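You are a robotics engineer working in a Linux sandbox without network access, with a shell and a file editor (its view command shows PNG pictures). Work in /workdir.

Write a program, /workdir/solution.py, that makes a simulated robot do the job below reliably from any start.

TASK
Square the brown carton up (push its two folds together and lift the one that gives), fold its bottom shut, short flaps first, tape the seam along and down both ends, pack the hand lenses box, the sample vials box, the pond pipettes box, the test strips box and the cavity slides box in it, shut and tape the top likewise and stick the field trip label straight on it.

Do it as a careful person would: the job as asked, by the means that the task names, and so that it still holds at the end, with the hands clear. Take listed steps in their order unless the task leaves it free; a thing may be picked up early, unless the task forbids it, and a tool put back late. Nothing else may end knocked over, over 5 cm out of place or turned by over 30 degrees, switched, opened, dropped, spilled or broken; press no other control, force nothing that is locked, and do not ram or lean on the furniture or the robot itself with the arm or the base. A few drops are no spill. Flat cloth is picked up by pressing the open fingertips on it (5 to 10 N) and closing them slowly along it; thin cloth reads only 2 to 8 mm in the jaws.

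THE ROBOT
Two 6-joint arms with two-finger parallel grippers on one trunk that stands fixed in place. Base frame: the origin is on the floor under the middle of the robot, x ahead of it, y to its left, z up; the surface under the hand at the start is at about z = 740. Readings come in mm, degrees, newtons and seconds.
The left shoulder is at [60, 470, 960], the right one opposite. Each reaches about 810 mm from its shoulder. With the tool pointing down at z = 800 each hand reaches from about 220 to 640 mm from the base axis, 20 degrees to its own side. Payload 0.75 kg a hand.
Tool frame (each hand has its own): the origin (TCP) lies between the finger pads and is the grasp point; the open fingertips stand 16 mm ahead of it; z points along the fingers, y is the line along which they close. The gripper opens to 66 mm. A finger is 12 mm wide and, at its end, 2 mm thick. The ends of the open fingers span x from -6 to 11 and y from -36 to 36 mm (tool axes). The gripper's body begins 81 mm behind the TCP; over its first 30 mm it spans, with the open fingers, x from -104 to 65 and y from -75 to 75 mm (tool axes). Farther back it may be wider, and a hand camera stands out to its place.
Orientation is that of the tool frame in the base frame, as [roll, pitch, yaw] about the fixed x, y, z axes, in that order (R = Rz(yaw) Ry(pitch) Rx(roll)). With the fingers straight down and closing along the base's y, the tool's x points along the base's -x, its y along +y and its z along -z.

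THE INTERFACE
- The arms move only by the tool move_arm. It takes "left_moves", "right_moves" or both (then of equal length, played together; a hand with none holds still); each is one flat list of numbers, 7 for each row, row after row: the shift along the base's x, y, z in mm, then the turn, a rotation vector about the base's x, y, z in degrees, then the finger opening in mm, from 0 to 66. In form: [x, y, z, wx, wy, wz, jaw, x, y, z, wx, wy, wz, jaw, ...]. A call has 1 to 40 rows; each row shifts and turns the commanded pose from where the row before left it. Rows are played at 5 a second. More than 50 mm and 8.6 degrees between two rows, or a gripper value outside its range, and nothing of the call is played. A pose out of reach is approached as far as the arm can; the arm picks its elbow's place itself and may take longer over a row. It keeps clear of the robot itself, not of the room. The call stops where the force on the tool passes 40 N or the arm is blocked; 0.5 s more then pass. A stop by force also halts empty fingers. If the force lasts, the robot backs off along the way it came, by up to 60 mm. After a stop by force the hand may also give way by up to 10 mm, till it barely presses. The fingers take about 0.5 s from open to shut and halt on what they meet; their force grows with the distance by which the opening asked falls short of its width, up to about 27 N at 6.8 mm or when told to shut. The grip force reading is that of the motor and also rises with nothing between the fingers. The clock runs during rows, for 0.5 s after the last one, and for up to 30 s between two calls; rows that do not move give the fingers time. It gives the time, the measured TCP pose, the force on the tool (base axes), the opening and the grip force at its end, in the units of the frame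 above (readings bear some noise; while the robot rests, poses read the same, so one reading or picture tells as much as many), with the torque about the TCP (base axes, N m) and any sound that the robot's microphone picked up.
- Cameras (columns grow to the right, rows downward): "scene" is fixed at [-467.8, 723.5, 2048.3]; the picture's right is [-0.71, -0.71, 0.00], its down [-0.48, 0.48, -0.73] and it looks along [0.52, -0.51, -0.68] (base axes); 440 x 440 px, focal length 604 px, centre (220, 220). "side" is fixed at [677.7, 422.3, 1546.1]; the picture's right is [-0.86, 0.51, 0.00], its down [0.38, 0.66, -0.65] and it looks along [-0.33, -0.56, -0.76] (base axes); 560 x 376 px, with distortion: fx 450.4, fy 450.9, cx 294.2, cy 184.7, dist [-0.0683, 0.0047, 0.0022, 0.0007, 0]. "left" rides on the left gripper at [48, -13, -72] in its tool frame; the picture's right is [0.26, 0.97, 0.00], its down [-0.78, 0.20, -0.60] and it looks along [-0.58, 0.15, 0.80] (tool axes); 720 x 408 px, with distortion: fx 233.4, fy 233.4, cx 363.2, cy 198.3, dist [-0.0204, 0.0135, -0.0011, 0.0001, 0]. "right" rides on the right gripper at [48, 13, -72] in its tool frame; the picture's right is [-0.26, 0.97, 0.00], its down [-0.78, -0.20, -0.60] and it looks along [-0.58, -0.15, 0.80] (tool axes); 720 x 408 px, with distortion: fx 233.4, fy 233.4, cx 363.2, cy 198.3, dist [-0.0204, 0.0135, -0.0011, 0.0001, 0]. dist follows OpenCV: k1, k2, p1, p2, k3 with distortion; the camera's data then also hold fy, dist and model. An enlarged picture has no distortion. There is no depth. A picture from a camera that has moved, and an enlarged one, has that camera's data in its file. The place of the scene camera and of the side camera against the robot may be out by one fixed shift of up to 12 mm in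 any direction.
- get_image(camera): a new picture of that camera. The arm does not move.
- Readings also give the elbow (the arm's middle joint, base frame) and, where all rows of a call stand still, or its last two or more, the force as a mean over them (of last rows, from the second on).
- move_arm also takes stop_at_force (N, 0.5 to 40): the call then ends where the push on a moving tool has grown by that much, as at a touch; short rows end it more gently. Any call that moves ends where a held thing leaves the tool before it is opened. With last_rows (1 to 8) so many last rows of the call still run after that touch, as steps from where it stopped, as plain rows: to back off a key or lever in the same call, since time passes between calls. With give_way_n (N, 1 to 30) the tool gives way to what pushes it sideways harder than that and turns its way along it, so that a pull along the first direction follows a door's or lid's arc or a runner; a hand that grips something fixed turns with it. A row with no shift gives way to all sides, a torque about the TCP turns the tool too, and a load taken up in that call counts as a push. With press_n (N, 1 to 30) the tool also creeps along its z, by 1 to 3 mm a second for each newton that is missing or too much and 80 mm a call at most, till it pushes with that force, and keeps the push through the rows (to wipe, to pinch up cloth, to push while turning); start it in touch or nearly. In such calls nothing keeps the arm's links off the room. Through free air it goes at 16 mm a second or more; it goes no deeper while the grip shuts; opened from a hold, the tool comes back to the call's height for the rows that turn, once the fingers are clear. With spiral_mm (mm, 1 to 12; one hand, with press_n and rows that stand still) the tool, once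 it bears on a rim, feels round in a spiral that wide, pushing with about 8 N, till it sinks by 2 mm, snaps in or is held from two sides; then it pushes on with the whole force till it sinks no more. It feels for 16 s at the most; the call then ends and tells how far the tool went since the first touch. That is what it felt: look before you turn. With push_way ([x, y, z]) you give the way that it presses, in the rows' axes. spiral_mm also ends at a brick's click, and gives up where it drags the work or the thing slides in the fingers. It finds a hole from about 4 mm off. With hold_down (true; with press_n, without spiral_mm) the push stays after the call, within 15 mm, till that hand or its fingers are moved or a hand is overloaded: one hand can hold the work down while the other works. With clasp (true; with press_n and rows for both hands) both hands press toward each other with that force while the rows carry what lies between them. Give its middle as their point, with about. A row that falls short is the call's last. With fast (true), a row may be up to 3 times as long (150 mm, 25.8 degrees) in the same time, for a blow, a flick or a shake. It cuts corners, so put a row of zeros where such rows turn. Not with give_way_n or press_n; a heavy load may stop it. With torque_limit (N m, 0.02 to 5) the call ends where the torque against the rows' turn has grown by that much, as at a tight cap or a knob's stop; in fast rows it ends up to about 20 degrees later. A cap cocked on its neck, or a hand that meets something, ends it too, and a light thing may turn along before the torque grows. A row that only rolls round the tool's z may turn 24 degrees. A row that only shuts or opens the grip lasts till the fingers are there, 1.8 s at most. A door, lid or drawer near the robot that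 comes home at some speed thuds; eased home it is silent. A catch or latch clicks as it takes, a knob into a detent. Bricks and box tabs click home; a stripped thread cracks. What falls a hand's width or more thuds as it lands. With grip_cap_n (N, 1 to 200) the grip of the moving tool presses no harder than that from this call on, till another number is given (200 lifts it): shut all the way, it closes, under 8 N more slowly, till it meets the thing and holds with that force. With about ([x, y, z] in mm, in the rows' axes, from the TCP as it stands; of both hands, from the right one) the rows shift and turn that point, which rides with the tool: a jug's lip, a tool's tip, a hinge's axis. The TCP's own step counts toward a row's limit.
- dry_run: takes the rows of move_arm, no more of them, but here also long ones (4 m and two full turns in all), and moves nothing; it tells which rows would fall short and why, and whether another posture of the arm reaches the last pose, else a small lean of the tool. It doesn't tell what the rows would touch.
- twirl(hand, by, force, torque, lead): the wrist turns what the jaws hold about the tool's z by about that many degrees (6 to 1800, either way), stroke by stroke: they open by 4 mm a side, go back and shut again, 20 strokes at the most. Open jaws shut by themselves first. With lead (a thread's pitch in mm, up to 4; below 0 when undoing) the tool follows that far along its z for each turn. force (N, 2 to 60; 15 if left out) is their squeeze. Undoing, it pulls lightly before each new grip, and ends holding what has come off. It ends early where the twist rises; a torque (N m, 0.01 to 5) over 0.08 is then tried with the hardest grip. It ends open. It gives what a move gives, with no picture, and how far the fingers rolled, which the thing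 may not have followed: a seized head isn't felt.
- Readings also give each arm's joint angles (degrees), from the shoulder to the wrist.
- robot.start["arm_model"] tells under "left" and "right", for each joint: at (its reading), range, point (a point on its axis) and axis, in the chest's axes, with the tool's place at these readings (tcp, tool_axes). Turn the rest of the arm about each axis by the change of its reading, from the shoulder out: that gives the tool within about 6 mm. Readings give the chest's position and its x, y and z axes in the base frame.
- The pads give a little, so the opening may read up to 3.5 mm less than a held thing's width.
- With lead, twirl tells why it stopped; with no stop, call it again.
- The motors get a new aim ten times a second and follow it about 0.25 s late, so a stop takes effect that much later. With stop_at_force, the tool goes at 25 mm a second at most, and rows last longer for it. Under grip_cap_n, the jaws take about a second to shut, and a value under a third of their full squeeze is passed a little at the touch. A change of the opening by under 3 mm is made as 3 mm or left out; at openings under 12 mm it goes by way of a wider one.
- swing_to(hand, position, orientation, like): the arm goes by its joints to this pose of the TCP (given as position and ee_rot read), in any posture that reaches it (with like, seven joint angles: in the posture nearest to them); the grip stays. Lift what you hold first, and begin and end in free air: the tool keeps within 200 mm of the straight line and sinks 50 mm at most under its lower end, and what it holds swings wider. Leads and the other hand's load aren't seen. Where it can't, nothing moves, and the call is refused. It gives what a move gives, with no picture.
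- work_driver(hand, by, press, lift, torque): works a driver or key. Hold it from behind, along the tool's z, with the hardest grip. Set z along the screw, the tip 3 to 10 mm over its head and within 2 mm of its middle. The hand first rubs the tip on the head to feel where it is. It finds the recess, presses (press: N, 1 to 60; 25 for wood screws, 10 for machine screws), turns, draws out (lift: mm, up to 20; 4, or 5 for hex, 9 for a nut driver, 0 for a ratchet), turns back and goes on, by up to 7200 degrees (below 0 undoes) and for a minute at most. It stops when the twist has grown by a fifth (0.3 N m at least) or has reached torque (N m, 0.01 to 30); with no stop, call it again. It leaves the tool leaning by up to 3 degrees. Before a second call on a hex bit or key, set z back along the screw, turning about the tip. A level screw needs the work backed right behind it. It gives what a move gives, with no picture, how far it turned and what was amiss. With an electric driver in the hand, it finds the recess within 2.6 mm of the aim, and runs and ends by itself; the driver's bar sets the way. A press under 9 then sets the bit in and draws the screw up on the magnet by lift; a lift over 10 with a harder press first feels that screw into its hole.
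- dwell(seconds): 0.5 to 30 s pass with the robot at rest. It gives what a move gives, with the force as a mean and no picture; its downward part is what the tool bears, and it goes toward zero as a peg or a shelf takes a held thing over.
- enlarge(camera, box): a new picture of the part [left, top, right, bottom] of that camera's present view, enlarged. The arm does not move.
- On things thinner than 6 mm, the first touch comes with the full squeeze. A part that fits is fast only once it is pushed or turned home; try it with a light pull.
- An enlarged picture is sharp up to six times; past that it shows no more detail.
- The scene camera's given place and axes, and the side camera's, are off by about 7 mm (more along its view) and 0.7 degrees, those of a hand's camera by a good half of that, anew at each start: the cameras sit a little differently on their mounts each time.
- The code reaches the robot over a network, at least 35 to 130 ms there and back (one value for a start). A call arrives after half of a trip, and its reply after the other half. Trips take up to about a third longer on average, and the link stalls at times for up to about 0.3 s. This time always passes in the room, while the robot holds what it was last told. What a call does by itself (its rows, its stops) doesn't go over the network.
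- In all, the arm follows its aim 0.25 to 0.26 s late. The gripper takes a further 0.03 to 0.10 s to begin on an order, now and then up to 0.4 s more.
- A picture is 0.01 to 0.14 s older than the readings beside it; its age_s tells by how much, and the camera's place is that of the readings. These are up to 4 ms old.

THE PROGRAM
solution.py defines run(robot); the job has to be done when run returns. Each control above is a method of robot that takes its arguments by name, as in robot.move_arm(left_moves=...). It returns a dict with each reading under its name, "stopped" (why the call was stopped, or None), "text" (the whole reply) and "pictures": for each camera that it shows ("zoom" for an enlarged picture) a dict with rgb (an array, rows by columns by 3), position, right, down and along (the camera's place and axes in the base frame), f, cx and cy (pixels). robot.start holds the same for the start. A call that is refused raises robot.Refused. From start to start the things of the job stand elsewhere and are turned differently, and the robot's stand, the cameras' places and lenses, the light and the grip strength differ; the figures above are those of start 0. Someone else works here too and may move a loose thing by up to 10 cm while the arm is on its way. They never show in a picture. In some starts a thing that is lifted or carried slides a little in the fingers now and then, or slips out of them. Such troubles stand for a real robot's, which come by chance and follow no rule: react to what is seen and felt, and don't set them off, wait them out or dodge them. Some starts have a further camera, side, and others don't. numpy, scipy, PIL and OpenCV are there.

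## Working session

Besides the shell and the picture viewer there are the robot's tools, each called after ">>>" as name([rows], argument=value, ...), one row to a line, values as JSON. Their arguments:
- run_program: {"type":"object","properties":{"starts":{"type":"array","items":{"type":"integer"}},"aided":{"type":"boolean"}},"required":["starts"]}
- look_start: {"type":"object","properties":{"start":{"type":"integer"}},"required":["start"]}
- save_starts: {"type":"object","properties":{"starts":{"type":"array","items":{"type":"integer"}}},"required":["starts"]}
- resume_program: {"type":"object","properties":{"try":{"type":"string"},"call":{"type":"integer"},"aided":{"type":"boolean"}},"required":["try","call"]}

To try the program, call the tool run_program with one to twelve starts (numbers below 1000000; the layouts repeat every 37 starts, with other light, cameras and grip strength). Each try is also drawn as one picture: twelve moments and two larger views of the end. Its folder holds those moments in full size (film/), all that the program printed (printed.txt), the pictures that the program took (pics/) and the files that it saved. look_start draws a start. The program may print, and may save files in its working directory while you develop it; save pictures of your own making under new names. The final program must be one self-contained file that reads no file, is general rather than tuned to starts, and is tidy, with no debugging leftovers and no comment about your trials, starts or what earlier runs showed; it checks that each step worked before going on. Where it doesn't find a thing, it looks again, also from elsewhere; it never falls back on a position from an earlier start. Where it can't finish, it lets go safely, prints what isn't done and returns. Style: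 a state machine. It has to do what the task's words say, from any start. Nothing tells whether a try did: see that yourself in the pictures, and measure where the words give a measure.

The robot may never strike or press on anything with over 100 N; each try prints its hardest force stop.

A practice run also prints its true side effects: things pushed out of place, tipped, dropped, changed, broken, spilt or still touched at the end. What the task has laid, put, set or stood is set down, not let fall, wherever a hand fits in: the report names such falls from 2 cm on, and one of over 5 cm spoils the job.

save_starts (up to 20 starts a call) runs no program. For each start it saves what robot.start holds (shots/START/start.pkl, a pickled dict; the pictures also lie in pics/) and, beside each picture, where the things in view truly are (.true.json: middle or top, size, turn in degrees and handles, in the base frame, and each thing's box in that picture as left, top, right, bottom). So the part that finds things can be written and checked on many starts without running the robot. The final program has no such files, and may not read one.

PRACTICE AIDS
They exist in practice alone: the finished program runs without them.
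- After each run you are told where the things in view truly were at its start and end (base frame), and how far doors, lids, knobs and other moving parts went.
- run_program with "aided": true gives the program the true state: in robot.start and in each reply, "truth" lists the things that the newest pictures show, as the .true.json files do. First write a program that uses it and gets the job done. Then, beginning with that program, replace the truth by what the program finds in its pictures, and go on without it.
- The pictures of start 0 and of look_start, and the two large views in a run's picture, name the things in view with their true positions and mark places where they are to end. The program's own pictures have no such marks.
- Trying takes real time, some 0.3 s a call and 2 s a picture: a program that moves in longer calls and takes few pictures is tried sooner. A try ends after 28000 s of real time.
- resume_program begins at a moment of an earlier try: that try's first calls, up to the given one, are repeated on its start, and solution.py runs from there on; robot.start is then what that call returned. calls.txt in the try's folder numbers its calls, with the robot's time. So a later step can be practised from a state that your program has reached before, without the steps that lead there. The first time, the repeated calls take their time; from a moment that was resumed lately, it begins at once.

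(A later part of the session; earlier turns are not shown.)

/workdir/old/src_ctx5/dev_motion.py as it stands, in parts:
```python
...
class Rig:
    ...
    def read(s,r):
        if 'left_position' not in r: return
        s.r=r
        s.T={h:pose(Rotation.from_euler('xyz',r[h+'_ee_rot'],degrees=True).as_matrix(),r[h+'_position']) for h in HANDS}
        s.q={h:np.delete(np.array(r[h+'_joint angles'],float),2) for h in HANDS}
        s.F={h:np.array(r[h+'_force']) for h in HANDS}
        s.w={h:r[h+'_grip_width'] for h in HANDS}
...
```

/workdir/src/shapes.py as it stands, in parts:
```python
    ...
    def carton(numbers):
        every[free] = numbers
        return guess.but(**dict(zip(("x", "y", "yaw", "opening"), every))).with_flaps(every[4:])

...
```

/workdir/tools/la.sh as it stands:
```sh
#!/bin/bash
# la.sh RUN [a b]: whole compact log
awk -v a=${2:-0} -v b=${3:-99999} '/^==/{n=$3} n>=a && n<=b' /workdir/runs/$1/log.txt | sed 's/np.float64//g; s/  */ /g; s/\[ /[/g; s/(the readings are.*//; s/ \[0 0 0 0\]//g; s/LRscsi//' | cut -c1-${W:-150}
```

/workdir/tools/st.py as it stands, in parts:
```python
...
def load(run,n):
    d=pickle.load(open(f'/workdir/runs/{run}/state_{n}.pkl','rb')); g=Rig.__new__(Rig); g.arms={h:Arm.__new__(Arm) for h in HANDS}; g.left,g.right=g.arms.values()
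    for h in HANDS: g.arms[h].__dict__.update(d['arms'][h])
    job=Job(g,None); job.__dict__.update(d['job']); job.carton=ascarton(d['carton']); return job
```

```bash
cd /workdir; sed -n 373,612p src/job.py
```

```text
    # The boxes

    def work_zone(self, beyond=80):
        """Where the carton, and the hands that clasp it, come low over the table."""
        x = self.site("bottom up")["x"]
        return [block(HERE, (x - 90, -385, TABLE - 20), (x + beyond, 135, TABLE + 80)),
                block(HERE, (x - 45, -465, TABLE - 20), (x + 50, 165, TABLE + 80))]

    def make_room(self, beyond=80):
        """Takes the boxes and the gun out of the work zone."""
        zone = self.work_zone(beyond)
        self.clear(zone)
        aside = next(y for y in itertools.count(0, 5) if clearance(apply(self.gun, GUN_SKIN) - y * Y, zone) > -5)
        if aside:
            self.slide_gun(-(aside + 15) * Y)

    def has_room(self, hand, name, tool, room):
        """Whether the open hand gets down to this pose, between the things round a box."""
        others, fingers = self.things(name)[1:], hand_skin(OPEN)
        return (best_posture(hand, [shifted(tool, 60 * Z), tool])[1] > 3 and apply(tool, fingers)[:, 2].min() > TABLE + 2
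                and all(clearance(apply(shifted(tool, z * Z), fingers), others) > room for z in (0, 20, 40, 60)))

    def plan_carry(self, hand, name, T, places, packing=False):
        """A grip that serves on the box at T and at one of the places, or None."""
        for grab, held in box_grips(BOXES[name], packing):
            if self.has_room(hand, name, T @ grab, 3):
                for place in places:
                    if (place @ held)[0, 0] < 0 if packing else self.has_room(hand, name, place @ held, 6):
                        return grab, held, place
        return None

    def holds_box(self, hand, name):
        return abs(self.rig.arms[hand].width - BOXES[name][1] + 1) < 5

    def check_held(self, hand):
        name = self.carried[hand][0]
        if not self.holds_box(hand, name):
            raise Trouble(f"the {name} box has left the jaws")

    def take_box(self, hand, name, grab, held):
        """Picks a box up; gives False if a last look shows that it needs another grip."""
        rig, size, before = self.rig, BOXES[name], self.boxes[name]
        self.begin(hand, [shifted(before @ grab, 60 * Z), before @ grab], OPEN)
        self.busy.add(hand)
        self.find_box(name)
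        distance, turn = gap(before, self.boxes[name])
        if distance > 14 or turn > 10:
            self.busy.discard(hand)
            self.tries["take_box", name] += 1
            if self.tries["take_box", name] % 3 == 0:
                raise Trouble(f"the {name} box is not where it was")
            return False
        pick = self.boxes[name] @ grab
        rig.move(**{hand: shifted(pick, 22 * Z)}, step=20)
        rig.settle(hand, tries=1, within=2.0)
        peek_box(self, hand, name, pick)  # dev
        rig.move(**{hand: pick}, step=10, hold=1)
        rig.settle(hand, tries=1, within=4.0)
        log("   pick", name, rig.arms[hand].pose[:3, 3] - pick[:3, 3])  # dev
        peek_box(self, hand, name, pick)  # dev
        if rig.arms[hand].pose[2, 3] > pick[2, 3] + 9:
            raise Trouble(f"the fingers have landed on the {name} box")
        rig.grip(hand, SHUT, rows=6, grip_cap_n=BOX_GRIP_N)
        if not self.holds_box(hand, name):
            raise Trouble(f"the {name} box is not in the jaws")
        self.carried[hand], self.load[hand] = (name, held), apply(inverse(held), skin(-size / 2, size / 2))
        rig.move(**{hand: [shifted(pick, 12 * Z), shifted(pick, 60 * Z)]}, step=15, hold=1)
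        self.check_held(hand)
        return True

    def set_box(self, hand, place, over=60.0):
        """Sets the carried box down at a place, coming from so high over it."""
        rig, (name, held) = self.rig, self.carried[hand]
        self.begin(hand, [shifted(place @ held, over * Z), place @ held], without=[name])
        self.check_held(hand)
        seen = self.eyes.box_in_hand(hand, name, held)
        if seen is not None and gap(seen, held)[0] > 4:
            held = seen
            self.carried[hand] = name, held
        put = place @ held
        rig.move(**{hand: [shifted(put, over * Z), shifted(put, 40 * Z)]}, step=20, hold=1)
        rig.settle(hand, tries=1, within=1.5)
        rig.move(**{hand: put}, step=8, hold=1)
        if rig.arms[hand].pose[2, 3] > put[2, 3] + 3:
            rig.settle(hand, tries=1)
        log("   put", name, rig.arms[hand].pose[:3, 3] - put[:3, 3])  # dev
        if rig.arms[hand].pose[2, 3] > put[2, 3] + 9:
            raise Trouble(f"something is in the way of the {name} box")
        rig.grip(hand, min(BOXES[name][1] + 8, OPEN), grip_cap_n=FULL_GRIP_N)
        self.boxes[name] = place
        del self.carried[hand], self.load[hand]
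        rig.move(**{hand: [shifted(put, 25 * Z), shifted(put, over * Z)]}, step=20)
        self.busy.discard(hand)

    def return_box(self, hand):
        """Puts the carried box down, if it is still in the jaws: where it was taken, or else at a free place."""
        arm, (name, held) = self.rig.arms[hand], self.carried[hand]
        free = (T for T in self.free_places(name, hand) if self.has_room(hand, name, T @ held, 6))
        for place in itertools.chain([self.boxes[name]], itertools.islice(free, 0, 9, 3)):
            with contextlib.suppress(Trouble):
                self.rig.move(**{hand: shifted(arm.goal, Z * np.clip(TABLE + 170 - arm.goal[2, 3], 10, 130))}, step=15)
            with contextlib.suppress(Trouble):
                self.set_box(hand, place)
            if hand not in self.carried or not self.holds_box(hand, name):
                self.carried.pop(hand, None)
                self.load.pop(hand, None)
                return
        raise Trouble(f"the {name} box cannot be set down")

    def remoteness(self, name):
        return np.linalg.norm(self.boxes[name][:2, 3] - SHOULDER["left"][:2])

    def nearest_first(self):
        return sorted(self.boxes, key=self.remoteness)

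    def free_places(self, name, hand="left"):
        """Places for a box on the left, within reach of this hand and clear of the other things."""
        size, others, zone = BOXES[name], self.things(name)[1:], self.work_zone()
        rows = range(190, 431, 40) if hand == "left" else range(110, 0, -30)
        spots = [vec(x, y, TABLE + size[2] / 2) for y in rows for x in np.arange(self.edge + 65, 521, 40)]
        places = [pose(rot(Z, bearing("left", at) + turn), at) for turn in (0, 60, 120) for at in spots]
        top = skin(-size / 2 + size[2] * Z, size / 2)
        return [T @ pose(rot(Z, turn)) for T in places for turn in (0, 180)
                if clearance(apply(T, top), others) > 35 and (hand == "right" or clearance(apply(T, top), zone) > 6)]

    def pull_box(self, name):
        """Draws a box that no grip reaches toward the left arm, with the fingertips on its top."""
        T, size, others = self.boxes[name], BOXES[name], self.things(name)[1:]
        sides = apply(T, skin(-size / 2, size / 2, 15.0))
        for way, shift in box_pulls(T, size):
            lane = np.vstack([sides + share * shift for share in np.linspace(0.15, 1, 6)])
            if (clearance(lane, others) > 6 and lane[:, 0].min() > self.edge + 10 and best_posture("left", way)[1] > 0
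                    and min(clearance(apply(P, hand_skin(SHUT)), others) for P in way) > 2):
                self.park("right")
                self.begin("left", way, SHUT)
                self.rig.move(left=way[1:3], step=6, hold=1)
                self.rig.move(left=way[3:], step=8)
                self.boxes[name] = shifted(T, 0.8 * shift)
                self.find_box(name)
                return True
        return False

    def topple_box(self, name):
        """Takes a box that stands on a long side by its upper edge, and tips it over onto its bottom."""
        rig, size, others = self.rig, BOXES[name][[0, 2, 1]], self.things(name)[1:]
        S = self.boxes[name] @ pose(rot(X, 90))
        foot, jaw = apply(S, -size / 2 * (0, 1, 1)), size[1] + 12
        for (grab, _), hand in itertools.product(box_grips(size), HANDS):
            way = [placed(rot(S[:3, 0], angle), foot, foot + 2 * Z) @ S @ grab for angle in (0, 16, 32, 46)]
            way = [shifted(way[0], 60 * Z), *way, way[-1] @ pose(None, -60 * Z)]
            fingers = np.vstack([apply(T, hand_skin(jaw)) for T in way[2:]])
            if (self.has_room(hand, name, way[1], 3) and best_posture(hand, way)[1] > 3
                    and clearance(fingers, others) > 3 and fingers[:, 2].min() > TABLE + 2):
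                self.park(OTHER[hand])
                self.begin(hand, way, OPEN)
                rig.move(**{hand: way[1]}, step=10, hold=1)
                rig.grip(hand, SHUT, rows=6, grip_cap_n=BOX_GRIP_N)
                rig.move(**{hand: way[2:5]}, step=8, turn=4, hold=1)
                rig.grip(hand, jaw, grip_cap_n=FULL_GRIP_N)
                rig.move(**{hand: way[5]}, step=6)
                self.boxes[name] = shifted(S, -size[2] / 1.2 * S[:3, 1])
                self.find_box(name)
                return
        raise Trouble(f"no hand can tip the {name} box back")

    def shift_box(self, name, places, near_will_do=False):
        """Carries a box to one of the places, if need be by way of another one or after drawing it nearer."""
        ways = [(hand, places) for hand in HANDS] + [(hand, self.free_places(name, hand)) for hand in HANDS]
        for _ in range(6):
            if self.boxes[name][2, 2] < 0.5:
                self.topple_box(name)
                continue
            plans = ((way, self.plan_carry(way[0], name, self.boxes[name], way[1])) for way in ways)
            (hand, goals), plan = next((found for found in plans if found[1]), (ways[0], None))
            if plan:
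                grab, held, place = plan
                self.park(OTHER[hand])
                if self.take_box(hand, name, grab, held):
                    self.set_box(hand, place)
                    self.find_box(name)
                    if goals is places:
                        return
            elif near_will_do and self.remoteness(name) <= FARTHEST_BOX:
                return
            elif not self.pull_box(name):
                break
        raise Trouble(f"no hand gets at the {name} box")

    def clear(self, zone, but=None):
        """Moves the boxes that lie in a zone to free places."""
        for name in self.nearest_first():
            if name != but and clearance(apply(self.boxes[name], skin(-BOXES[name] / 2, BOXES[name] / 2)), zone) < 0:
                self.shift_box(name, self.free_places(name))

    def hand_over(self, name):
        """Brings a box to a place where the right hand can take it squarely, even if it is set down a little off."""
        size = BOXES[name]
        middle = vec(max(self.edge + 42, 270), 70, TABLE + size[2] / 2)
        self.clear([block(pose(None, middle), (-58, -70, -30), (58, 70, 30))], but=name)
        shifts = (0, 0, 0), (0, -10, 0), (0, 10, 0), (-10, 0, 0), (0, -20, 0)
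        spots = [pose(rot(Z, yaw), middle + shift) for yaw in (85, 110, 60, 135, 35) for shift in shifts]
        square = [grab for grab, _ in itertools.islice(box_grips(size, upright=True), 2)]
        for slack in (5, 2.5, 0):
            sure = [T for T in spots if any(all(self.has_room("right", name, shifted(T, slack * way) @ grab, 3)
                                                for way in (X, Y, -X, -Y)) for grab in square)]
            if len(sure) > 3:
                break
        log("   relay", slack, len(sure))  # dev
        self.shift_box(name, [T @ pose(rot(Z, turn)) for T in sure for turn in (0, 180)])

    def pack_boxes(self):
        """Packs one box, which the right hand takes upright."""
        name = next((name for name in BOXES if name in self.boxes), None)
        if name is None:
            self.park(*HANDS)
            return "fold_short_flaps"
        places = [packed(self.carton.rim, name) @ pose(rot(Z, turn)) for turn in (0, 180)]
        if not self.plan_carry("right", name, self.boxes[name], places, packing=True):
            self.hand_over(name)
        plan = self.plan_carry("right", name, self.boxes[name], places, packing=True)
        if not plan:
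            raise Trouble(f"the right hand cannot take the {name} box")
        grab, held, place = plan
        self.park("left")
        if not self.take_box("right", name, grab, held):
            return "pack_boxes"
        place = inverse(self.carton.rim) @ place
        self.set_box("right", self.confirm_carton() @ place, 125.0)
        self.measure_carton()
        if not self.eyes.box_shows(name, self.boxes[name]):
            raise Trouble(f"the {name} box does not show in the carton")
        self.packed[name] = self.boxes.pop(name)
        self.done.add(f"pack the {name} box")
        peek(self)  # dev
        return "pack_boxes"

    # Shutting the upper end

    def fold_short_flaps(self):
        """Folds both short flaps in, and leaves the right fingers standing between their edges to hold them."""
```

```bash
cd /workdir; tools/la.sh 140_start62 | cut -c1-200 | head -150
```

```text
== pack_boxes 645 t0
 relay 5 4
 test strips #650 Lscsi 67 0.97 d0.9 [341. 60.3 760. -117.1] | err [-1.4 -1.1 0. -0.8] tilt 90
 test strips #659 Lscsi 68 0.89 d0.9 [311.7 76.1 753. -124.2] | err [-0.5 -0.9 0. 0.1] 
 test strips #663 Lscsi 80 0.93 d0.7 [311.9 76.3 753. -124.4] | err [-0.3 -0.7 0. -0.1] 
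 pick test strips [0.3 1.1 -1.2]
 held #669 L 66 0.99 d2.3 [1.4 0.6 1.5 0. 0. 0. ] | true [0.4 1.1 2.9] 0
 put test strips [0.2 0.3 -1.9]
 test strips #676 Lscsi 63 0.95 d0.9 [323.6 48.7 753. -94.8] | err [-1. -1.5 0. -0.5] 
 test strips #682  85 0.97 d0.9 [323.7 51.4 753. -94.3] | err [-0.9 1.2 0. -0. ] 
 pick test strips [-1.5 -1.4 -2. ]
 C #689 Lscsi 285 0.76 d1.3 up [367.4 -154.9 -89.7 86.6] [-36 -47 -6 -37] | err [-1.3 -1.1 -0.3 -0.6] [-36 -51 -32 -37] 
 held #691 R 60 0.88 d1.7 [-4.3 -0.5 4.5 0. 0. 0. ] | true [-3.6 1.7 4.5] 1
 put test strips [-1.5 0.1 -0.6]
 C #700  352 0.74 d0.7 up [367.5 -155. -89.2 87.5] [-36 -46 -3 -37] | err [-1.3 -1. 0.1 0.3] [-36 -51 -32 -42] 
 shows test strips 0.0 0.65 0.98 0.76
 PEEK 701 Bb=90 Bt=-36 Bw=93 Ft=-51 Lb=90 Lt=-32 Lw=87 Rt=-42 hand[-35.6 -5.4 -69. ]t5 samp[30.3 -9.5 -69. ]t6 pond[6.3 -9.5 -39. ]t6 test[-47.7 -17.4
== pack_boxes 701 t0
 relay 5 6
 cavity slide #706 Lscsi 131 0.98 d0.8 [388. 311.2 751. 154.4] | err [-0.4 -0.8 0. -0.3] 
 pick cavity slides [-1.5 1. -1.2]
 held #713 L 64 1.00 d2.4 [-1. 0.8 1.6 0. 0. 0. ] | true [-2.4 1.5 3.3] 1
 put cavity slides [1.8 1.3 -1.3]
 cavity slide #721 Lscsi 66 1.00 d0.8 [325.8 52.6 751. -94.6] | err [-0.7 -1.6 0. -0.3] 
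 cavity slide #727  90 0.97 d0.8 [325.8 54.9 751. -94.4] | err [-0.6 0.7 0. -0.1] 
 pick cavity slides [-1.3 0.1 -1.7]
 C #735 Lscsi 269 0.72 d1.2 up [370.5 -178.6 -90.8 86.2] [-37 -46 -3 -37] | err [-0.8 -1.8 -0.2 -1. ] [-36 -51 -32 -37] 
!! TROUBLE pack_boxes 735 the carton is not where it was
 PEEK 736 Bb=90 Bt=-36 Bw=93 Fb=90 Ft=-51 Lb=90 Lt=-32 Lw=87 Rb=90 hand[-38.1 -6.2 -69. ]t0 samp[30. -9.5 -69. ]t6 pond[4. -10.1 -39. ]t3 test[-51.8 -
== take_stock 736 t0
 held #738 R 63 1.00 d1.8 [-3.4 0.2 3.2 0. 0. 0. ] | true [-0.1 -1.3 3.6] 0
 put cavity slides [-0.3 -0.4 0. ]
 C #749 Lscsi 302 0.73 d1.1 up [370.8 -179.1 -90.3 87.1] [-37 -43 52 -34] | err [-0.5 -2.5 0.2 -0.1] [-36 -51 52 -42] 
 C #755  459 0.74 d0.7 up [371.4 -178.6 -90.3 87.1] [-35 -52 53 -37] | err [0. -1.8 0.2 -0.1] [-36 -51 -32 -42] 
 cavity slide #760 Lscsi 63 0.80 d1.0 [323. 51.1 751. -94.5] | err [-1.5 -0.1 0. -0.2] 
== splay_flaps 760 t0
 C #766  332 0.72 d0.8 up [371.4 -175.8 -90.5 86.2] [-37 -48 57 -42] | err [0.1 0.9 -0. -1. ] [-36 -51 -32 -42] 
 C #773  340 0.70 d0.6 up [376. -174.3 -86.9 87. ] [-36 -47 -13 -38] | err [0.3 -1.6 0. -0.2] [-36 -51 -32 -44] 
== pack_boxes 773 t0
 cavity slide #779  94 0.92 d0.8 [323.8 51.9 751. -94.6] | err [-0.8 0.8 0. -0.2] 
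 pick cavity slides [0.8 -0.6 -3.2]
 C #787 Lscsi 265 0.74 d1.2 up [374.4 -172. -87.2 86.9] [-36 -49 -6 -41] | err [-1.2 0.7 -0.3 -0.3] [-36 -51 -32 -41] 
 held #789 R 59 0.94 d1.8 [-2. 0.2 2.5 0. 0. 0. ] | true [-2.8 1.7 3.9] 0
 put cavity slides [-0.5 -0.2 -1.9]
 C #798  363 0.78 d0.7 up [375. -172.5 -86.6 87.4] [-36 -47 -3 -40] | err [-0.8 0.1 0.4 0.2] [-36 -51 -32 -44] 
 shows cavity slides 0.0 0.55 0.71 0.55
 PEEK 799 Bb=90 Bt=-36 Bw=93 Ft=-51 Lt=-32 Rb=90 Rt=-44 Rw=87 hand[-36.6 -6.1 -69. ]t0 samp[33.3 -9.4 -68. ]t0 pond[-3.7 -9.6 -38. ]t4 test[-50.1 -17.
== pack_boxes 799 t0
== fold_short_flaps 800 t1104
```

```bash
cd /workdir; cat tools/vs.py; ls runs/140_start62 | head -30; sed -n 700,740p runs/140_start62/calls.txt | cut -c1-220
```

```text
# vs.py RUN cols size n1 n2 ... (or a-b): sheet of saved views
import sys; exec(open('/workdir/tools/lib.py').read())
run,cols,size=sys.argv[1],int(sys.argv[2]),int(sys.argv[3]); ns=[]
for a in sys.argv[4:]: ns+=list(range(int(a.split('-')[0]),int(a.split('-')[-1])+1))
ims=[]
for n in ns:
    f=f'/workdir/runs/{run}/pics/v{n:04d}.pkl'
    if not os.path.exists(f): continue
    im=pickle.load(open(f,'rb'))['rgb']; h,w=im.shape[:2]
    H=size*2//3; k=min(size/im.shape[1],H/im.shape[0]); im=cv2.resize(im,None,fx=k,fy=k,interpolation=cv2.INTER_AREA)[:H,:size]; o=np.zeros((H,size,3),'uint8'); o[:im.shape[0],:im.shape[1]]=im
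    cv2.putText(o,str(n),(4,16),0,.55,(255,255,0),2); ims.append(o)
sheet(ims,cols)
calls.txt
film
film.png
log.txt
pics
printed.txt
solution.py
state_701.pkl
state_736.pkl
state_760.pkl
state_773.pkl
state_799.pkl
state_800.pkl
700 977.6 s enlarge
701 978.1 s enlarge
702 981.9 s move_arm
703 984.3 s move_arm
704 984.3 s get_image
705 984.4 s enlarge
706 984.5 s enlarge
707 985.7 s move_arm
708 986.5 s move_arm
709 987.9 s move_arm
710 992.0 s move_arm
711 993.8 s move_arm
712 998.0 s move_arm
713 998.0 s get_image
714 999.3 s move_arm
715 1000.2 s move_arm
716 1002.0 s move_arm
717 1003.3 s move_arm
718 1004.7 s move_arm
719 1004.8 s get_image
720 1004.8 s enlarge
721 1004.9 s enlarge
722 1009.0 s move_arm
723 1015.4 s move_arm
724 1015.5 s enlarge
725 1015.5 s get_image
726 1015.6 s enlarge
727 1015.7 s enlarge
728 1017.0 s move_arm
729 1017.8 s move_arm
730 1019.2 s move_arm
731 1023.3 s move_arm
732 1025.1 s move_arm
733 1025.2 s enlarge
734 1025.3 s enlarge
735 1025.3 s enlarge
736 1025.7 s enlarge
737 1026.4 s move_arm
738 1026.5 s get_image
739 1027.8 s move_arm
740 1028.5 s move_arm
```

```bash
cd /workdir; cat src/worker.py; cat src/room.py
```

```text
OTHER = dict(zip(HANDS, HANDS[::-1]))
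FEEDER = (-62, -27, -80), (62, 96, 1)
ROUND_FEEDER = [((-68, -36, -80), (68, 96, 6)), ((-36, -55, -4), (36, 0, 4))]


class Worker:
    """Knows where the things are, looks for them, and moves the arms among them."""

    def __init__(self, rig, eyes):
        self.rig, self.eyes = rig, eyes
        self.carton, self.boxes, self.gun, self.label, self.edge = None, {}, None, None, None
        self.load, self.exits, self.busy = {}, {}, set()

    def box_blocks(self, *left_out):
        return [block(T, -BOXES[name] / 2, BOXES[name] / 2) for name, T in self.boxes.items() if name not in left_out]

    def things(self, *left_out):
        """The fixed and the loose things as obstacles."""
        blocks = FIXTURES + self.box_blocks(*left_out)
        if self.carton and "carton" not in left_out:
            blocks += self.carton.blocks()
        if self.gun is not None and "gun" not in left_out:
            blocks += [block(self.gun, *part) for part in GUN_PARTS]
        if self.label is not None:
            blocks.append(block(self.label, *FEEDER))
            if "label" not in left_out:
                blocks += [block(self.label, *part) for part in ROUND_FEEDER]
        return blocks

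    def go(self, hand, joints, jaw=None, without=()):
        arm, other = self.rig.arms[hand], self.rig.arms[OTHER[hand]]
        blocks = self.things(*without) + arm_blocks(other.hand, other.joints, other.width)
        on_tool = np.vstack([hand_skin(max(arm.width, jaw or 0)), self.load.get(hand, np.zeros((0, 3)))])
        way = find_way(hand, arm.goal_joints, joints, on_tool, blocks)
        arm.jaw = arm.jaw if jaw is None else float(jaw)
        self.rig.sweep({hand: way})

    def begin(self, hand, poses, jaw=None, without=()):
        """Brings a hand through free air to the first of these poses, in a posture that serves for all of them."""
        joints, spare = best_posture(hand, poses)
        if spare < -2:
            raise Trouble(f"the {hand} arm cannot reach {poses[0][:3, 3].round()}")
        self.go(hand, joints, jaw, without)

    def park(self, *hands):
        for hand in hands:
            if np.abs(self.rig.arms[hand].goal_joints - PARKED[hand]).max() > 3:
                self.go(hand, PARKED[hand])
            if hand in self.rig.adrift:
                self.rig.renew(hand)

    def look_out(self, hand, T):
        """Brings a hand to a pose that keeps well clear of everything, if it does."""
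        joints, spare = best_posture(hand, [T])
        other = self.rig.arms[OTHER[hand]]
        blocks = self.things() + arm_blocks(other.hand, other.joints, other.width)
        if spare < 3 or clearance(arm_skin(hand, joints, hand_skin(OPEN)), blocks) < 40:
            return False
        with contextlib.suppress(Trouble):
            self.go(hand, joints, OPEN)
            return True
        return False

    def find(self, name, finder, point, size, fresh=True):
        """What a finder makes of pictures from here or, failing that, from elsewhere."""
        if fresh:
            self.eyes.glance(point, size)
        found = finder()
        nearer = sorted(set(HANDS) - self.busy, key=lambda hand: np.linalg.norm(point - SHOULDER[hand]))
        outlooks = [(hand, T, point) for pair in zip(*(lookouts(hand, point) for hand in nearer)) for hand, T in zip(nearer, pair)]
        outlooks += [(hand, T, at) for hand in nearer for y in (150, 480) for at in [vec(420, SIDE[hand] * y, TABLE)]
                     for T in itertools.islice(lookouts(hand, at), 0, None, 3)]
        for hand, T, at in outlooks:
            if found is None and self.look_out(hand, T):
                log("   lookout", name, hand)  # dev
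                self.eyes.glance(at, size + 300, keep=True)
                found = finder()
        if found is None:
            raise Trouble(f"the {name} is not to be seen")
        return found

    def find_carton(self, *guesses, size=480, **doubts):
        def finder():
            return next(filter(None, (self.eyes.carton(guess, **doubts) for guess in guesses)), None)

        self.carton = guesses[0]
        self.carton = self.find("carton", finder, self.carton.pose[:3, 3], size)

    def measure_carton(self, guess=None, **doubts):
        """Measures the carton as well as can be while the hands stay where they are; gives its rim frame."""
        guess = guess or self.carton
        self.eyes.glance(guess.pose[:3, 3], 480)
        found = self.eyes.carton(guess, doubt=5.0, **doubts)
        if not (found or self.eyes.carton(guess, share=0.3, doubt=20.0, **doubts)):
            raise Trouble("the carton does not show where it should")
        self.carton = found or guess
        return self.carton.rim

    def confirm_carton(self, **doubts):
        """Looks again before the hands touch the carton; gives its rim frame."""
        distance, turn = gap(self.carton.rim, self.measure_carton(**doubts))
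        if distance > 14 or turn > 6:
            raise Trouble("the carton is not where it was")
        return self.carton.rim

    def find_box(self, name, fresh=True):
        guess = self.boxes.get(name)
        hiding = self.carton.blocks() + self.box_blocks(name)
        point = vec(400, 150, TABLE) if guess is None else guess[:3, 3]
        self.boxes[name] = self.find(name + " box", lambda: self.eyes.box(name, guess, hiding), point, 260, fresh)

    def find_level(self, kind, guess, fresh=True):
        point = np.append(np.mean(ANYWHERE[kind], axis=0), TABLE) if guess is None else guess[:3, 3]
        return self.find(kind, lambda: self.eyes.level_thing(kind, guess), point, {"gun": 400, "label": 200}[kind], fresh)

    def leave(self, hand):
        """Takes a hand out of the work by the way that was noted when it went in: jaw openings, each with its poses."""
        for jaw, poses in self.exits.pop(hand, ()):
            if jaw != self.rig.arms[hand].jaw:
                self.rig.grip(hand, jaw)
            self.rig.move(**{hand: poses}, step=10)

    def draw_back(self, hand):
        """Opens a hand a little and takes it away from the work: back along its fingers, unless they lie flat, and up."""
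        arm = self.rig.arms[hand]
        with contextlib.suppress(Trouble):
            self.leave(hand)
        if arm.jaw < 10 and arm.width > 1:
            with contextlib.suppress(Trouble):
                self.rig.grip(hand, min(arm.width + 14, OPEN), grip_cap_n=FULL_GRIP_N)
        flat = arm.width < 1 and arm.pose[2, 2] > -0.55
        for shift in (40 * Z if flat else 10 * Z - 50 * arm.pose[:3, 2], 70 * Z):
            if clearance(apply(arm.pose, hand_skin(arm.width)), self.things()) < 40:
                with contextlib.suppress(Trouble):
                    self.rig.move(**{hand: [arm.pose, shifted(arm.pose, shift)]}, step=12)


def block(T, low, high):
    """An obstacle: the box between two corners in the frame T."""
    low, high = np.asarray(low, float), np.asarray(high, float)
    return inverse(T @ pose(None, (low + high) / 2)), (high - low) / 2


def skin(low, high, spacing=30.0):
    """Points on the faces of a box."""
    axes = [np.linspace(a, b, int(np.ceil((b - a) / spacing)) + 1) for a, b in zip(low, high)]
    points = np.array(list(itertools.product(*axes)))
    return points[(np.isclose(points, low) | np.isclose(points, high)).any(1)]


def distances(points, blocks):
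    """The distance from each obstacle (rows) to each point; below zero inside one."""
    into, half = map(np.array, zip(*blocks))
    d = np.abs(into[:, :3, :3] @ points.T + into[:, :3, 3:]) - half[..., None]
    return np.sqrt((np.maximum(d, 0) ** 2).sum(1)) + np.minimum(d.max(1), 0)


def clearance(points, blocks):
    return distances(points, blocks).min()


HAND_PARTS = [((-35, -70, -105), (35, 70, -72)), ((35, -30, -85), (65, 30, -58)),
              ((-110, -25, -135), (-55, 25, -92)), ((-35, -35, -230), (35, 35, -105))]
HAND_SKIN = np.vstack([skin(*part, spacing=24.0) for part in HAND_PARTS])
FIXTURES = [block(np.eye(4), (-500, -1200, 0), (1200, 1200, TABLE)),
            block(np.eye(4), (-300, -700, 0), (183, 700, 842))]


def hand_skin(jaw):
    """Points on a hand, in its tool frame."""
    depth = np.array([0.0, 12.0, 25.0, 45.0, 70.0])
    fingers = [(x, side * y, TIP - d) for d in depth for side in (-1, 1)
               for x in (-0.38 * d, 10 + 0.3 * d) for y in (jaw / 2, jaw / 2 + 1 + min(0.44 * d, 27))]
    return np.vstack([fingers, HAND_SKIN])


def forearm(hand, q):
    _, elbow, wrist = forward(hand, q)
    return pose(frame(wrist - elbow, x=np.cross(Z, wrist - SHOULDER[hand])), elbow)


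FOREARM_PART = (-28, -28, -30), (28, 28, FOREARM)
FOREARM_SKIN = skin(*FOREARM_PART, spacing=60.0)


def arm_skin(hand, q, on_tool):
    return np.vstack([apply(forward(hand, q)[0], on_tool), apply(forearm(hand, q), FOREARM_SKIN)])


def arm_blocks(hand, q, jaw):
    T = forward(hand, q)[0]
    fingers = (-20, -jaw / 2 - 20, -72), (28, jaw / 2 + 20, TIP)
    return [block(T, *part) for part in HAND_PARTS + [fingers]] + [block(forearm(hand, q), *FOREARM_PART)]


def detours(hand, start, end):
    """Ways from one posture to another, the plainest first."""
    def raised(q, by):
        return np.clip(q - vec(0, by, 0, 0, 0, 0), JOINT_LOW + 20, JOINT_HIGH)

    def backed(q, back, up):
        T = forward(hand, q)[0]
        other = nearest_posture(hand, shifted(T, up * Z - back * T[:3, 2]), q)
        return other if other is not None and joint_margin(other) > 0 else q

    for back, up in ((0, 0), (0, 70), (70, 20), (110, 70)):
        a, b = backed(start, back, up), backed(end, back, up)
        yield [start, a, b, end]
        for by in (10, 22, 36):
            yield [start, a, raised((a + b) / 2, by), b, end]
            yield [start, a, raised(a, by), raised(b, by), b, end]
        for by in (0, 15, 30):
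            yield [start, a, raised(a, by), raised(PARKED[hand], by), raised(b, by), b, end]


def find_way(hand, start, end, on_tool, blocks):
    """Postures to pass through so that the arm keeps 25 mm from each obstacle, or less near an end that lies close to it."""
    def spare(q):
        return distances(arm_skin(hand, q, on_tool), blocks).min(1)

    ends = [(forward(hand, q)[0][:3, 3], spare(q) - 3) for q in (start, end)]

    def lack(q):
        """Zero with all the room that is needed, one with the least that will do."""
        at = forward(hand, q)[0][:3, 3]
        needed = np.minimum(*(np.minimum(room + 0.2 * np.linalg.norm(at - place), 25) for place, room in ends))
        return ((needed - spare(q)) / np.maximum(needed - 6, 3)).max()

    best, least = None, 1.0
    for way in detours(hand, start, end):
        way, worst = [b for a, b in zip(way, way[1:]) if np.abs(b - a).max() > 0.01] or [end], -np.inf
        steps = (q for a, b in zip([start] + way, way)
                 for q in np.linspace(a, b, 2 + int(np.abs((b - a) * (1, 1, 0.8, 0.5, 0.5, 0.25)).max() / 2))[1:])
        for q in steps:
            worst = max(worst, lack(q))
            if worst >= least:
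                break
        else:
            best, least = way, worst
        if least <= 0:
            break
    if best is None:
        raise Trouble(f"the {hand} hand has no free way")
    if least > 0: log("   tight way", hand, least)  # dev
    return best


PARKED = {"left": vec(15, -30, 115, 0, 80, 0), "right": vec(-5, -30, 115, 0, 80, 0)}
SURVEY = {"left": [(61, 41, 41, 0, 86, 1), (47, 35, 52, 4, 96, 57), (50, -2, 98, -3, 80, 41), (70, 5, 105, -45, 70, -8),
                   (54, 6, 102, -19, 44, -85), (19, 2, 96, -9, 79, -110), (29, 3, 90, -3, 91, -31), (21, 10, 98, 51, 100, 2),
                   (41, 10, 99, 23, 67, -32), (35, 28, 64, 30, 100, -11)],
          "right": [(-18, -9, 112, -1, 82, -8), (1, 2, 95, -4, 85, -59), (35, -1, 111, -37, 36, -90), (50, 10, 95, -45, 80, -45),
                    (44, -21, 140, -5, 26, 8), (37, -15, 110, -2, 81, 27), (47, 26, 63, 3, 100, 18), (47, 29, 64, 0, 87, 107),
                    (33, 14, 97, 37, 71, 70), (10, 7, 101, 50, 81, 85)]}
```

```bash
cd /workdir; python3 tools/vs.py 140_start62 4 480 700-735
```

```text
(no output)
```

View /workdir/tmp/a.png

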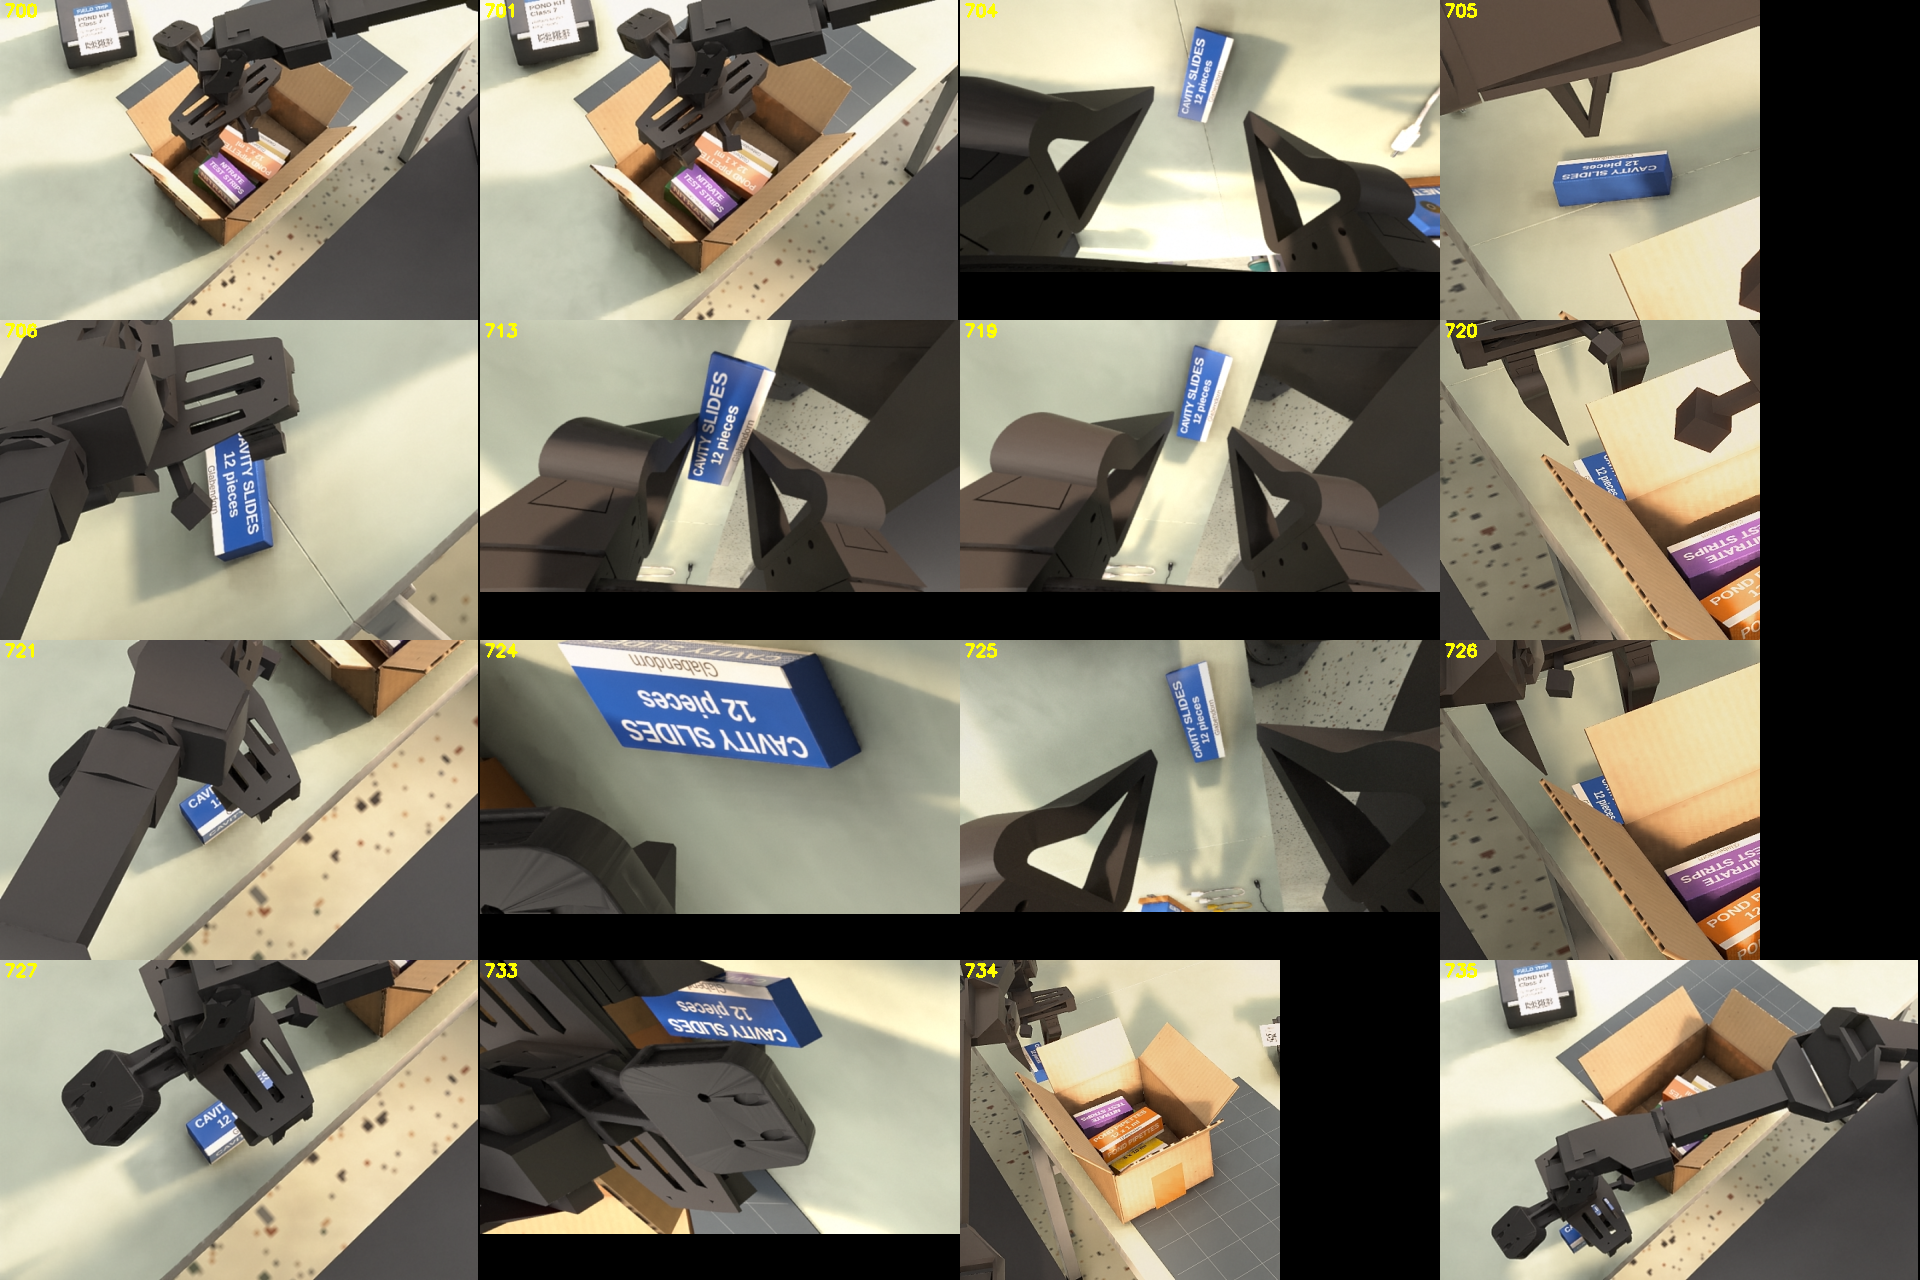

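```bash
cd /workdir; cat tools/track.py; cat tools/st.py; python3 tools/track.py 140_start62 carton | tail -20; sed -n 1,104p src/model.py
```

```text
import sys,glob,pickle,re,numpy as np
run,name=sys.argv[1],sys.argv[2]
last=None
for f in sorted(glob.glob(f'/workdir/runs/{run}/pics/q*.pkl')):
    kind,a,seen,T=pickle.load(open(f,'rb'))
    for k,t in T.items():
        if name in k:
            cur=(np.round(t['centre']),round(t['yaw']),t.get('tilt'))
            if last is None or np.abs(cur[0]-last[0]).max()>2 or cur[2]!=last[2]:
                print(f.split('/')[-1],kind,k,cur,'(prev seen',prev if last is not None else None,')'); last=cur
            prev=f.split('/')[-1]
# load(RUN,n) -> job with a fake rig in that state (no robot)
exec(open('/workdir/tools/lib.py').read())
class _R: pass
def load(run,n):
    d=pickle.load(open(f'/workdir/runs/{run}/state_{n}.pkl','rb')); g=Rig.__new__(Rig); g.arms={h:Arm.__new__(Arm) for h in HANDS}; g.left,g.right=g.arms.values()
    for h in HANDS: g.arms[h].__dict__.update(d['arms'][h])
    job=Job(g,None); job.__dict__.update(d['job']); job.carton=ascarton(d['carton']); return job
q0650_11.pkl box brown carton (array([ 440., -149.,  789.]), -89, 90) (prev seen None )
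q0721_112.pkl box brown carton (array([ 443., -174.,  789.]), -90, 90) (prev seen q0713_102.pkl )
q0773_201.pkl carton brown carton (array([ 447., -165.,  789.]), -87, 90) (prev seen q0766_188.pkl )


WALL, FLAP, CARD = 91.0, 70.0, 4.0
LONG, SHORT = 210.0, 140.0
BOXES = {"hand lenses": vec(86, 52, 32), "sample vials": vec(80, 54, 34), "pond pipettes": vec(104, 38, 28),
         "test strips": vec(78, 40, 26), "cavity slides": vec(82, 32, 22)}
PACKING = {"hand lenses": (-41, 0, 6), "sample vials": (30, 0, 6), "pond pipettes": (-1, -4, 39),
           "test strips": (-53, -16, 38), "cavity slides": (48, -16, 40)}
GUN_PARTS = [((-153, -30, -14), (-15, -6, 14)), ((-16, -50, -29), (93, 63, 29)), ((90, -63, -29), (154, -10, 29))]
GUN_SKIN = np.vstack([skin(*part) for part in GUN_PARTS])
GUN_GRIP, GUN_ROLLER, GUN_NOSE = vec(-78, -18, 0), vec(142, -51, 1), vec(154, 0, -29)
GUN_MASS_AT, GUN_WEIGHT, ROLLER_RADIUS = vec(15, -5, 0), 6.0, 12.0
ROLLER_END, ROLLER_TOP = LONG / 2 + CARD + ROLLER_RADIUS, CARD / 2 + ROLLER_RADIUS
FINGERTIP = vec(5, 0, 16.5)
PINCH = vec(5, 0, 12)
LABEL_HALF, LABEL_BEND, LABEL_PINCH = vec(32, 50, 0.2), vec(0, -17, 0), vec(0, -37, 0)
MAT = TABLE + 1.0
SIDES = ("front", "right", "back", "left")


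class Carton:
    """The carton: u runs along its front wall, v toward its top flaps, w toward its back wall."""

    ROLL = {"lying": 0.0, "bottom up": -90.0, "upright": 90.0}

    def __init__(self, stance, x, y, yaw, opening=90.0, bottom=(0, 0, 0, 0), top=(0, 0, 0, 0)):
        self.stance, self.x, self.y, self.yaw, self.opening = stance, x, y, yaw, opening
        self.flaps = {"bottom": np.array(bottom, float), "top": np.array(top, float)}

    def but(self, **changes):
        return Carton(**{**dict(stance=self.stance, x=self.x, y=self.y, yaw=self.yaw, opening=self.opening),
                         **self.flaps, **changes})

    def with_flaps(self, angles):
        return self.but(**{self.end: angles})

    def opened(self, angle):
        """The lying carton with its front wall in the same place and its end walls at another angle."""
        other = self.but(opening=angle)
        x, y = (self.pose + self.foot - other.foot)[:2, 3]
        return other.but(x=x, y=y)

    @property
    def end(self):
        """Which end is the upper one."""
        return "top" if self.stance == "upright" else "bottom"

    @property
    def order(self):
        """Which of the upper flaps are the near, the far, the left and the right one."""
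        return [2, 0, 3, 1] if self.stance == "upright" else [0, 2, 3, 1]

    @property
    def upper(self):
        return dict(zip(("near", "far", "left", "right"), self.flaps[self.end][self.order]))

    def folded(self, **angles):
        """The carton with some of its upper flaps at other angles."""
        return self.with_flaps(np.array(list({**self.upper, **angles}.values()))[np.argsort(self.order)])

    @property
    def pose(self):
        """The frame in the middle of the four walls."""
        height = {"lying": CARD + SHORT / 2 * np.sin(np.radians(self.opening)),
                  "bottom up": WALL / 2 + FLAP + 2, "upright": WALL / 2 + 2}[self.stance]
        return pose(rot(Z, self.yaw) @ rot(X, self.ROLL[self.stance]), (self.x, self.y, MAT + height))

    @property
    def rim(self):
        """The level frame between the hinges of the upper long flaps: x along the seam, y away from the robot."""
        return pose(rot(Z, self.yaw), self.pose[:3, 3] + Z * WALL / 2)

    @property
    def foot(self):
        """The level frame under the middle of the front wall of the lying carton."""
        return pose(rot(Z, self.yaw), vec(self.x, self.y, MAT)) @ pose(None, -X * self.slant[0] / 2)

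    @property
    def slant(self):
        return rot(Y, -self.opening) @ X * SHORT

    def panels(self):
        """Each wall and flap by name, as a frame and two corners of a box in it."""
        corner, C, panels = -(X * LONG + self.slant) / 2, self.pose, {}
        for k, (side, edge) in enumerate(zip(SIDES, (X * LONG, self.slant, -X * LONG, -self.slant))):
            along, half = unit(edge), np.linalg.norm(edge) / 2
            W = C @ pose(np.column_stack([along, Y, np.cross(along, Y)]), corner + edge / 2)
            reach = WALL / 2 - CARD * (k % 2)
            panels[side] = W, (-half, -reach, -CARD), (half, reach, 0)
            for end, sign in (("bottom", -1), ("top", 1)):
                hinge = W @ pose(rot(X, sign * self.flaps[end][k]), (0, sign * reach, -CARD / 2))
                panels[side, end] = (hinge, (3 - half, min(0, sign * FLAP), -CARD / 2),
                                     (half - 3, max(0, sign * FLAP), CARD / 2))
            corner = corner + edge
        return panels

    def corners(self):
        return np.vstack([apply(T, list(itertools.product(*zip(low, high)))) for T, low, high in self.panels().values()])

    def blocks(self):
        """The carton as obstacles: the walls with all between them, and each flap."""
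        half = vec(LONG + abs(self.slant[0]), WALL, self.slant[2]) / 2 + (CARD, 0, CARD)
        flaps = [block(T, np.subtract(low, 2), np.add(high, 2)) for name, (T, low, high) in self.panels().items() if name not in SIDES]
        return [block(self.pose, -half, half)] + flaps
```

```bash
cd /workdir; grep -n "def box_grips" -A32 src/moves.py; cat > tmp/t1.py <<'E'
exec(open('/workdir/tools/st.py').read())
import pickle
job=load('140_start62',701)
print(job.carton.x,job.carton.y,job.carton.yaw,job.carton.flaps)
for n in (669,713,719):
    d=pickle.load(open(f'/workdir/runs/140_start62/pics/v{n:04d}.pkl','rb'))
    print(n,{k:v for k,v in d.items() if k not in('rgb','truth')})
E
python3 tmp/t1.py
```

```text
140:def box_grips(size, upright=False):
141-    """Ways to take a box, the plainest first: the tool in the box's frame before and after the jaws have squared it."""
142-    def tool(twist, tip, lean, turn):
143-        axes = rot(Z, twist) @ rot(Y, lean) @ rot(X, tip) @ frame(-Z, x=X) @ rot(Z, turn)
144-        return placed(axes, FINGERTIP, (0, 0, size[2] / 2 - 14))
145-
146-    twists, tips, leans = (np.union1d(a, np.negative(a)) for a in ((0, 12, 24, 32, 38), (0, 7, 14), (0, 15, 30, 42, 50)))
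147-    ways = itertools.product(twists, tips, leans, (0, 180))
148-    for twist, tip, lean, turn in sorted(ways, key=lambda w: abs(w[0]) / 6 + abs(w[1]) / 4 + abs(w[2]) / 15):
149-        if upright and (tip or lean or abs(twist) > 24) or size[1] / np.cos(np.radians(twist)) + abs(twist) / 5 > 59:
150-            continue
151-        yield tool(twist, tip, lean, turn), tool(0, 0, lean, turn)
152-
153-
154-def box_pulls(T, size):
155-    """Ways to draw the box at T nearer with the shut left fingers on its top: their poses, and the shift of the box."""
156-    top = apply(T, size[2] / 2 * Z)
157-    for length, swerve, dip in itertools.product((90, 55), (0, 25, -25, 50, -50), (55, 45, 35)):
158-        axes, shift = aimed(bearing("left", top), dip, 90), -length * heading(bearing("left", top) + swerve)
159-        over, first, last = (placed(axes, FINGERTIP, at) for at in (top + 45 * Z, top, top + shift))
160-        yield [over, first, pushing("left", first, -7 * Z), pushing("left", last, 4 * unit(shift) - 7 * Z),
161-               last, shifted(last, 45 * Z)], shift
162-
163-
164-def packed(B, name):
165-    """The place of a box in the carton whose rim frame is B."""
166-    u, w, floor = PACKING[name]
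167-    return B @ pose(rot(Z, 90), (u, w, floor - WALL + BOXES[name][2] / 2))
168-
169-
170-def label_grips():
171-    """Ways to pinch the label's free end, the plainest first: how far that is bent up, and the tool in its frame."""
172-    ways = itertools.product((30, 38, 46, 54, 62), (0, 15, -15, 30, -30, 45, -45), (90, -90))
367.4725507591061 -154.9680154375143 -89.23344844102536 {'bottom': array([90., 90., 90., 90.]), 'top': array([-45.9, -37.2, -36.4,  -2.7])}
669 {'height': 408, 'width': 720, 'f': 233.4, 'centre': array([363.2, 198.3]), 'dist': array([-0.,  0., -0.,  0.,  0.]), 'place': array([[ -1. ,  -0.1,  -0.1, 331.9],
       [ -0.2,   0.8,   0.6,   3.7],
       [ -0. ,   0.6,  -0.8, 907.9],
       [  0. ,   0. ,   0. ,   1. ]]), 'hand': 'left', 'cast': array([0.1, 0. ]), 'doubt': 0.8, 'read_joints': array([ 59.4,  36.7,  81.2,  -3.4,  62. , 141.3]), 'jaw': 39.0, 'on_tool': array([[  0.3,  -0.8,  -0.6,  49. ],
       [  1. ,   0.2,   0.2, -14.4],
       [  0. ,  -0.6,   0.8, -72.5],
       [  0. ,   0. ,   0. ,   1. ]]), 'tool': array([[ -0.1,  -1. ,   0. , 322.9],
       [ -1. ,   0.1,   0. ,  56.6],
       [ -0. ,  -0. ,  -1. , 826.6],
       [  0. ,   0. ,   0. ,   1. ]]), 'n': 669, 'cam': 'left'}
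713 {'height': 408, 'width': 720, 'f': 233.4, 'centre': array([363.2, 198.3]), 'dist': array([-0.,  0., -0.,  0.,  0.]), 'place': array([[ -1. ,  -0.1,  -0.1, 330.2],
       [ -0.2,   0.8,   0.6,   1.9],
       [  0. ,   0.6,  -0.8, 903.7],
       [  0. ,   0. ,   0. ,   1. ]]), 'hand': 'left', 'cast': array([0.1, 0. ]), 'doubt': 0.8, 'read_joints': array([ 59.5,  37.2,  81.3,  -2.8,  61.5, 141.4]), 'jaw': 31.4, 'on_tool': array([[  0.3,  -0.8,  -0.6,  49.3],
       [  1. ,   0.2,   0.2, -14.2],
       [ -0. ,  -0.6,   0.8, -72.7],
       [  0. ,   0. ,   0. ,   1. ]]), 'tool': array([[ -0.1,  -1. ,  -0. , 320.3],
       [ -1. ,   0.1,   0. ,  54.8],
       [ -0. ,   0. ,  -1. , 822.2],
       [  0. ,   0. ,   0. ,   1. ]]), 'n': 713, 'cam': 'left'}
719 {'height': 408, 'width': 720, 'f': 233.4, 'centre': array([363.2, 198.3]), 'dist': array([-0.,  0., -0.,  0.,  0.]), 'place': array([[ -1. ,  -0.1,  -0.1, 334.4],
       [ -0.2,   0.8,   0.6,   4.6],
       [  0. ,   0.6,  -0.8, 904. ],
       [  0. ,   0. ,   0. ,   1. ]]), 'hand': 'left', 'cast': array([0.1, 0. ]), 'doubt': 0.8, 'read_joints': array([ 59.1,  37.2,  81.2,  -2.9,  61.6, 141.5]), 'jaw': 40.3, 'on_tool': array([[  0.3,  -0.8,  -0.6,  48.8],
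       [  1. ,   0.2,   0.2, -14.3],
       [ -0. ,  -0.6,   0.8, -72.9],
       [  0. ,   0. ,   0. ,   1. ]]), 'tool': array([[ -0.1,  -1. ,  -0. , 324.2],
       [ -1. ,   0.1,   0. ,  57. ],
       [ -0. ,   0. ,  -1. , 822.3],
       [  0. ,   0. ,   0. ,   1. ]]), 'n': 719, 'cam': 'left'}
```

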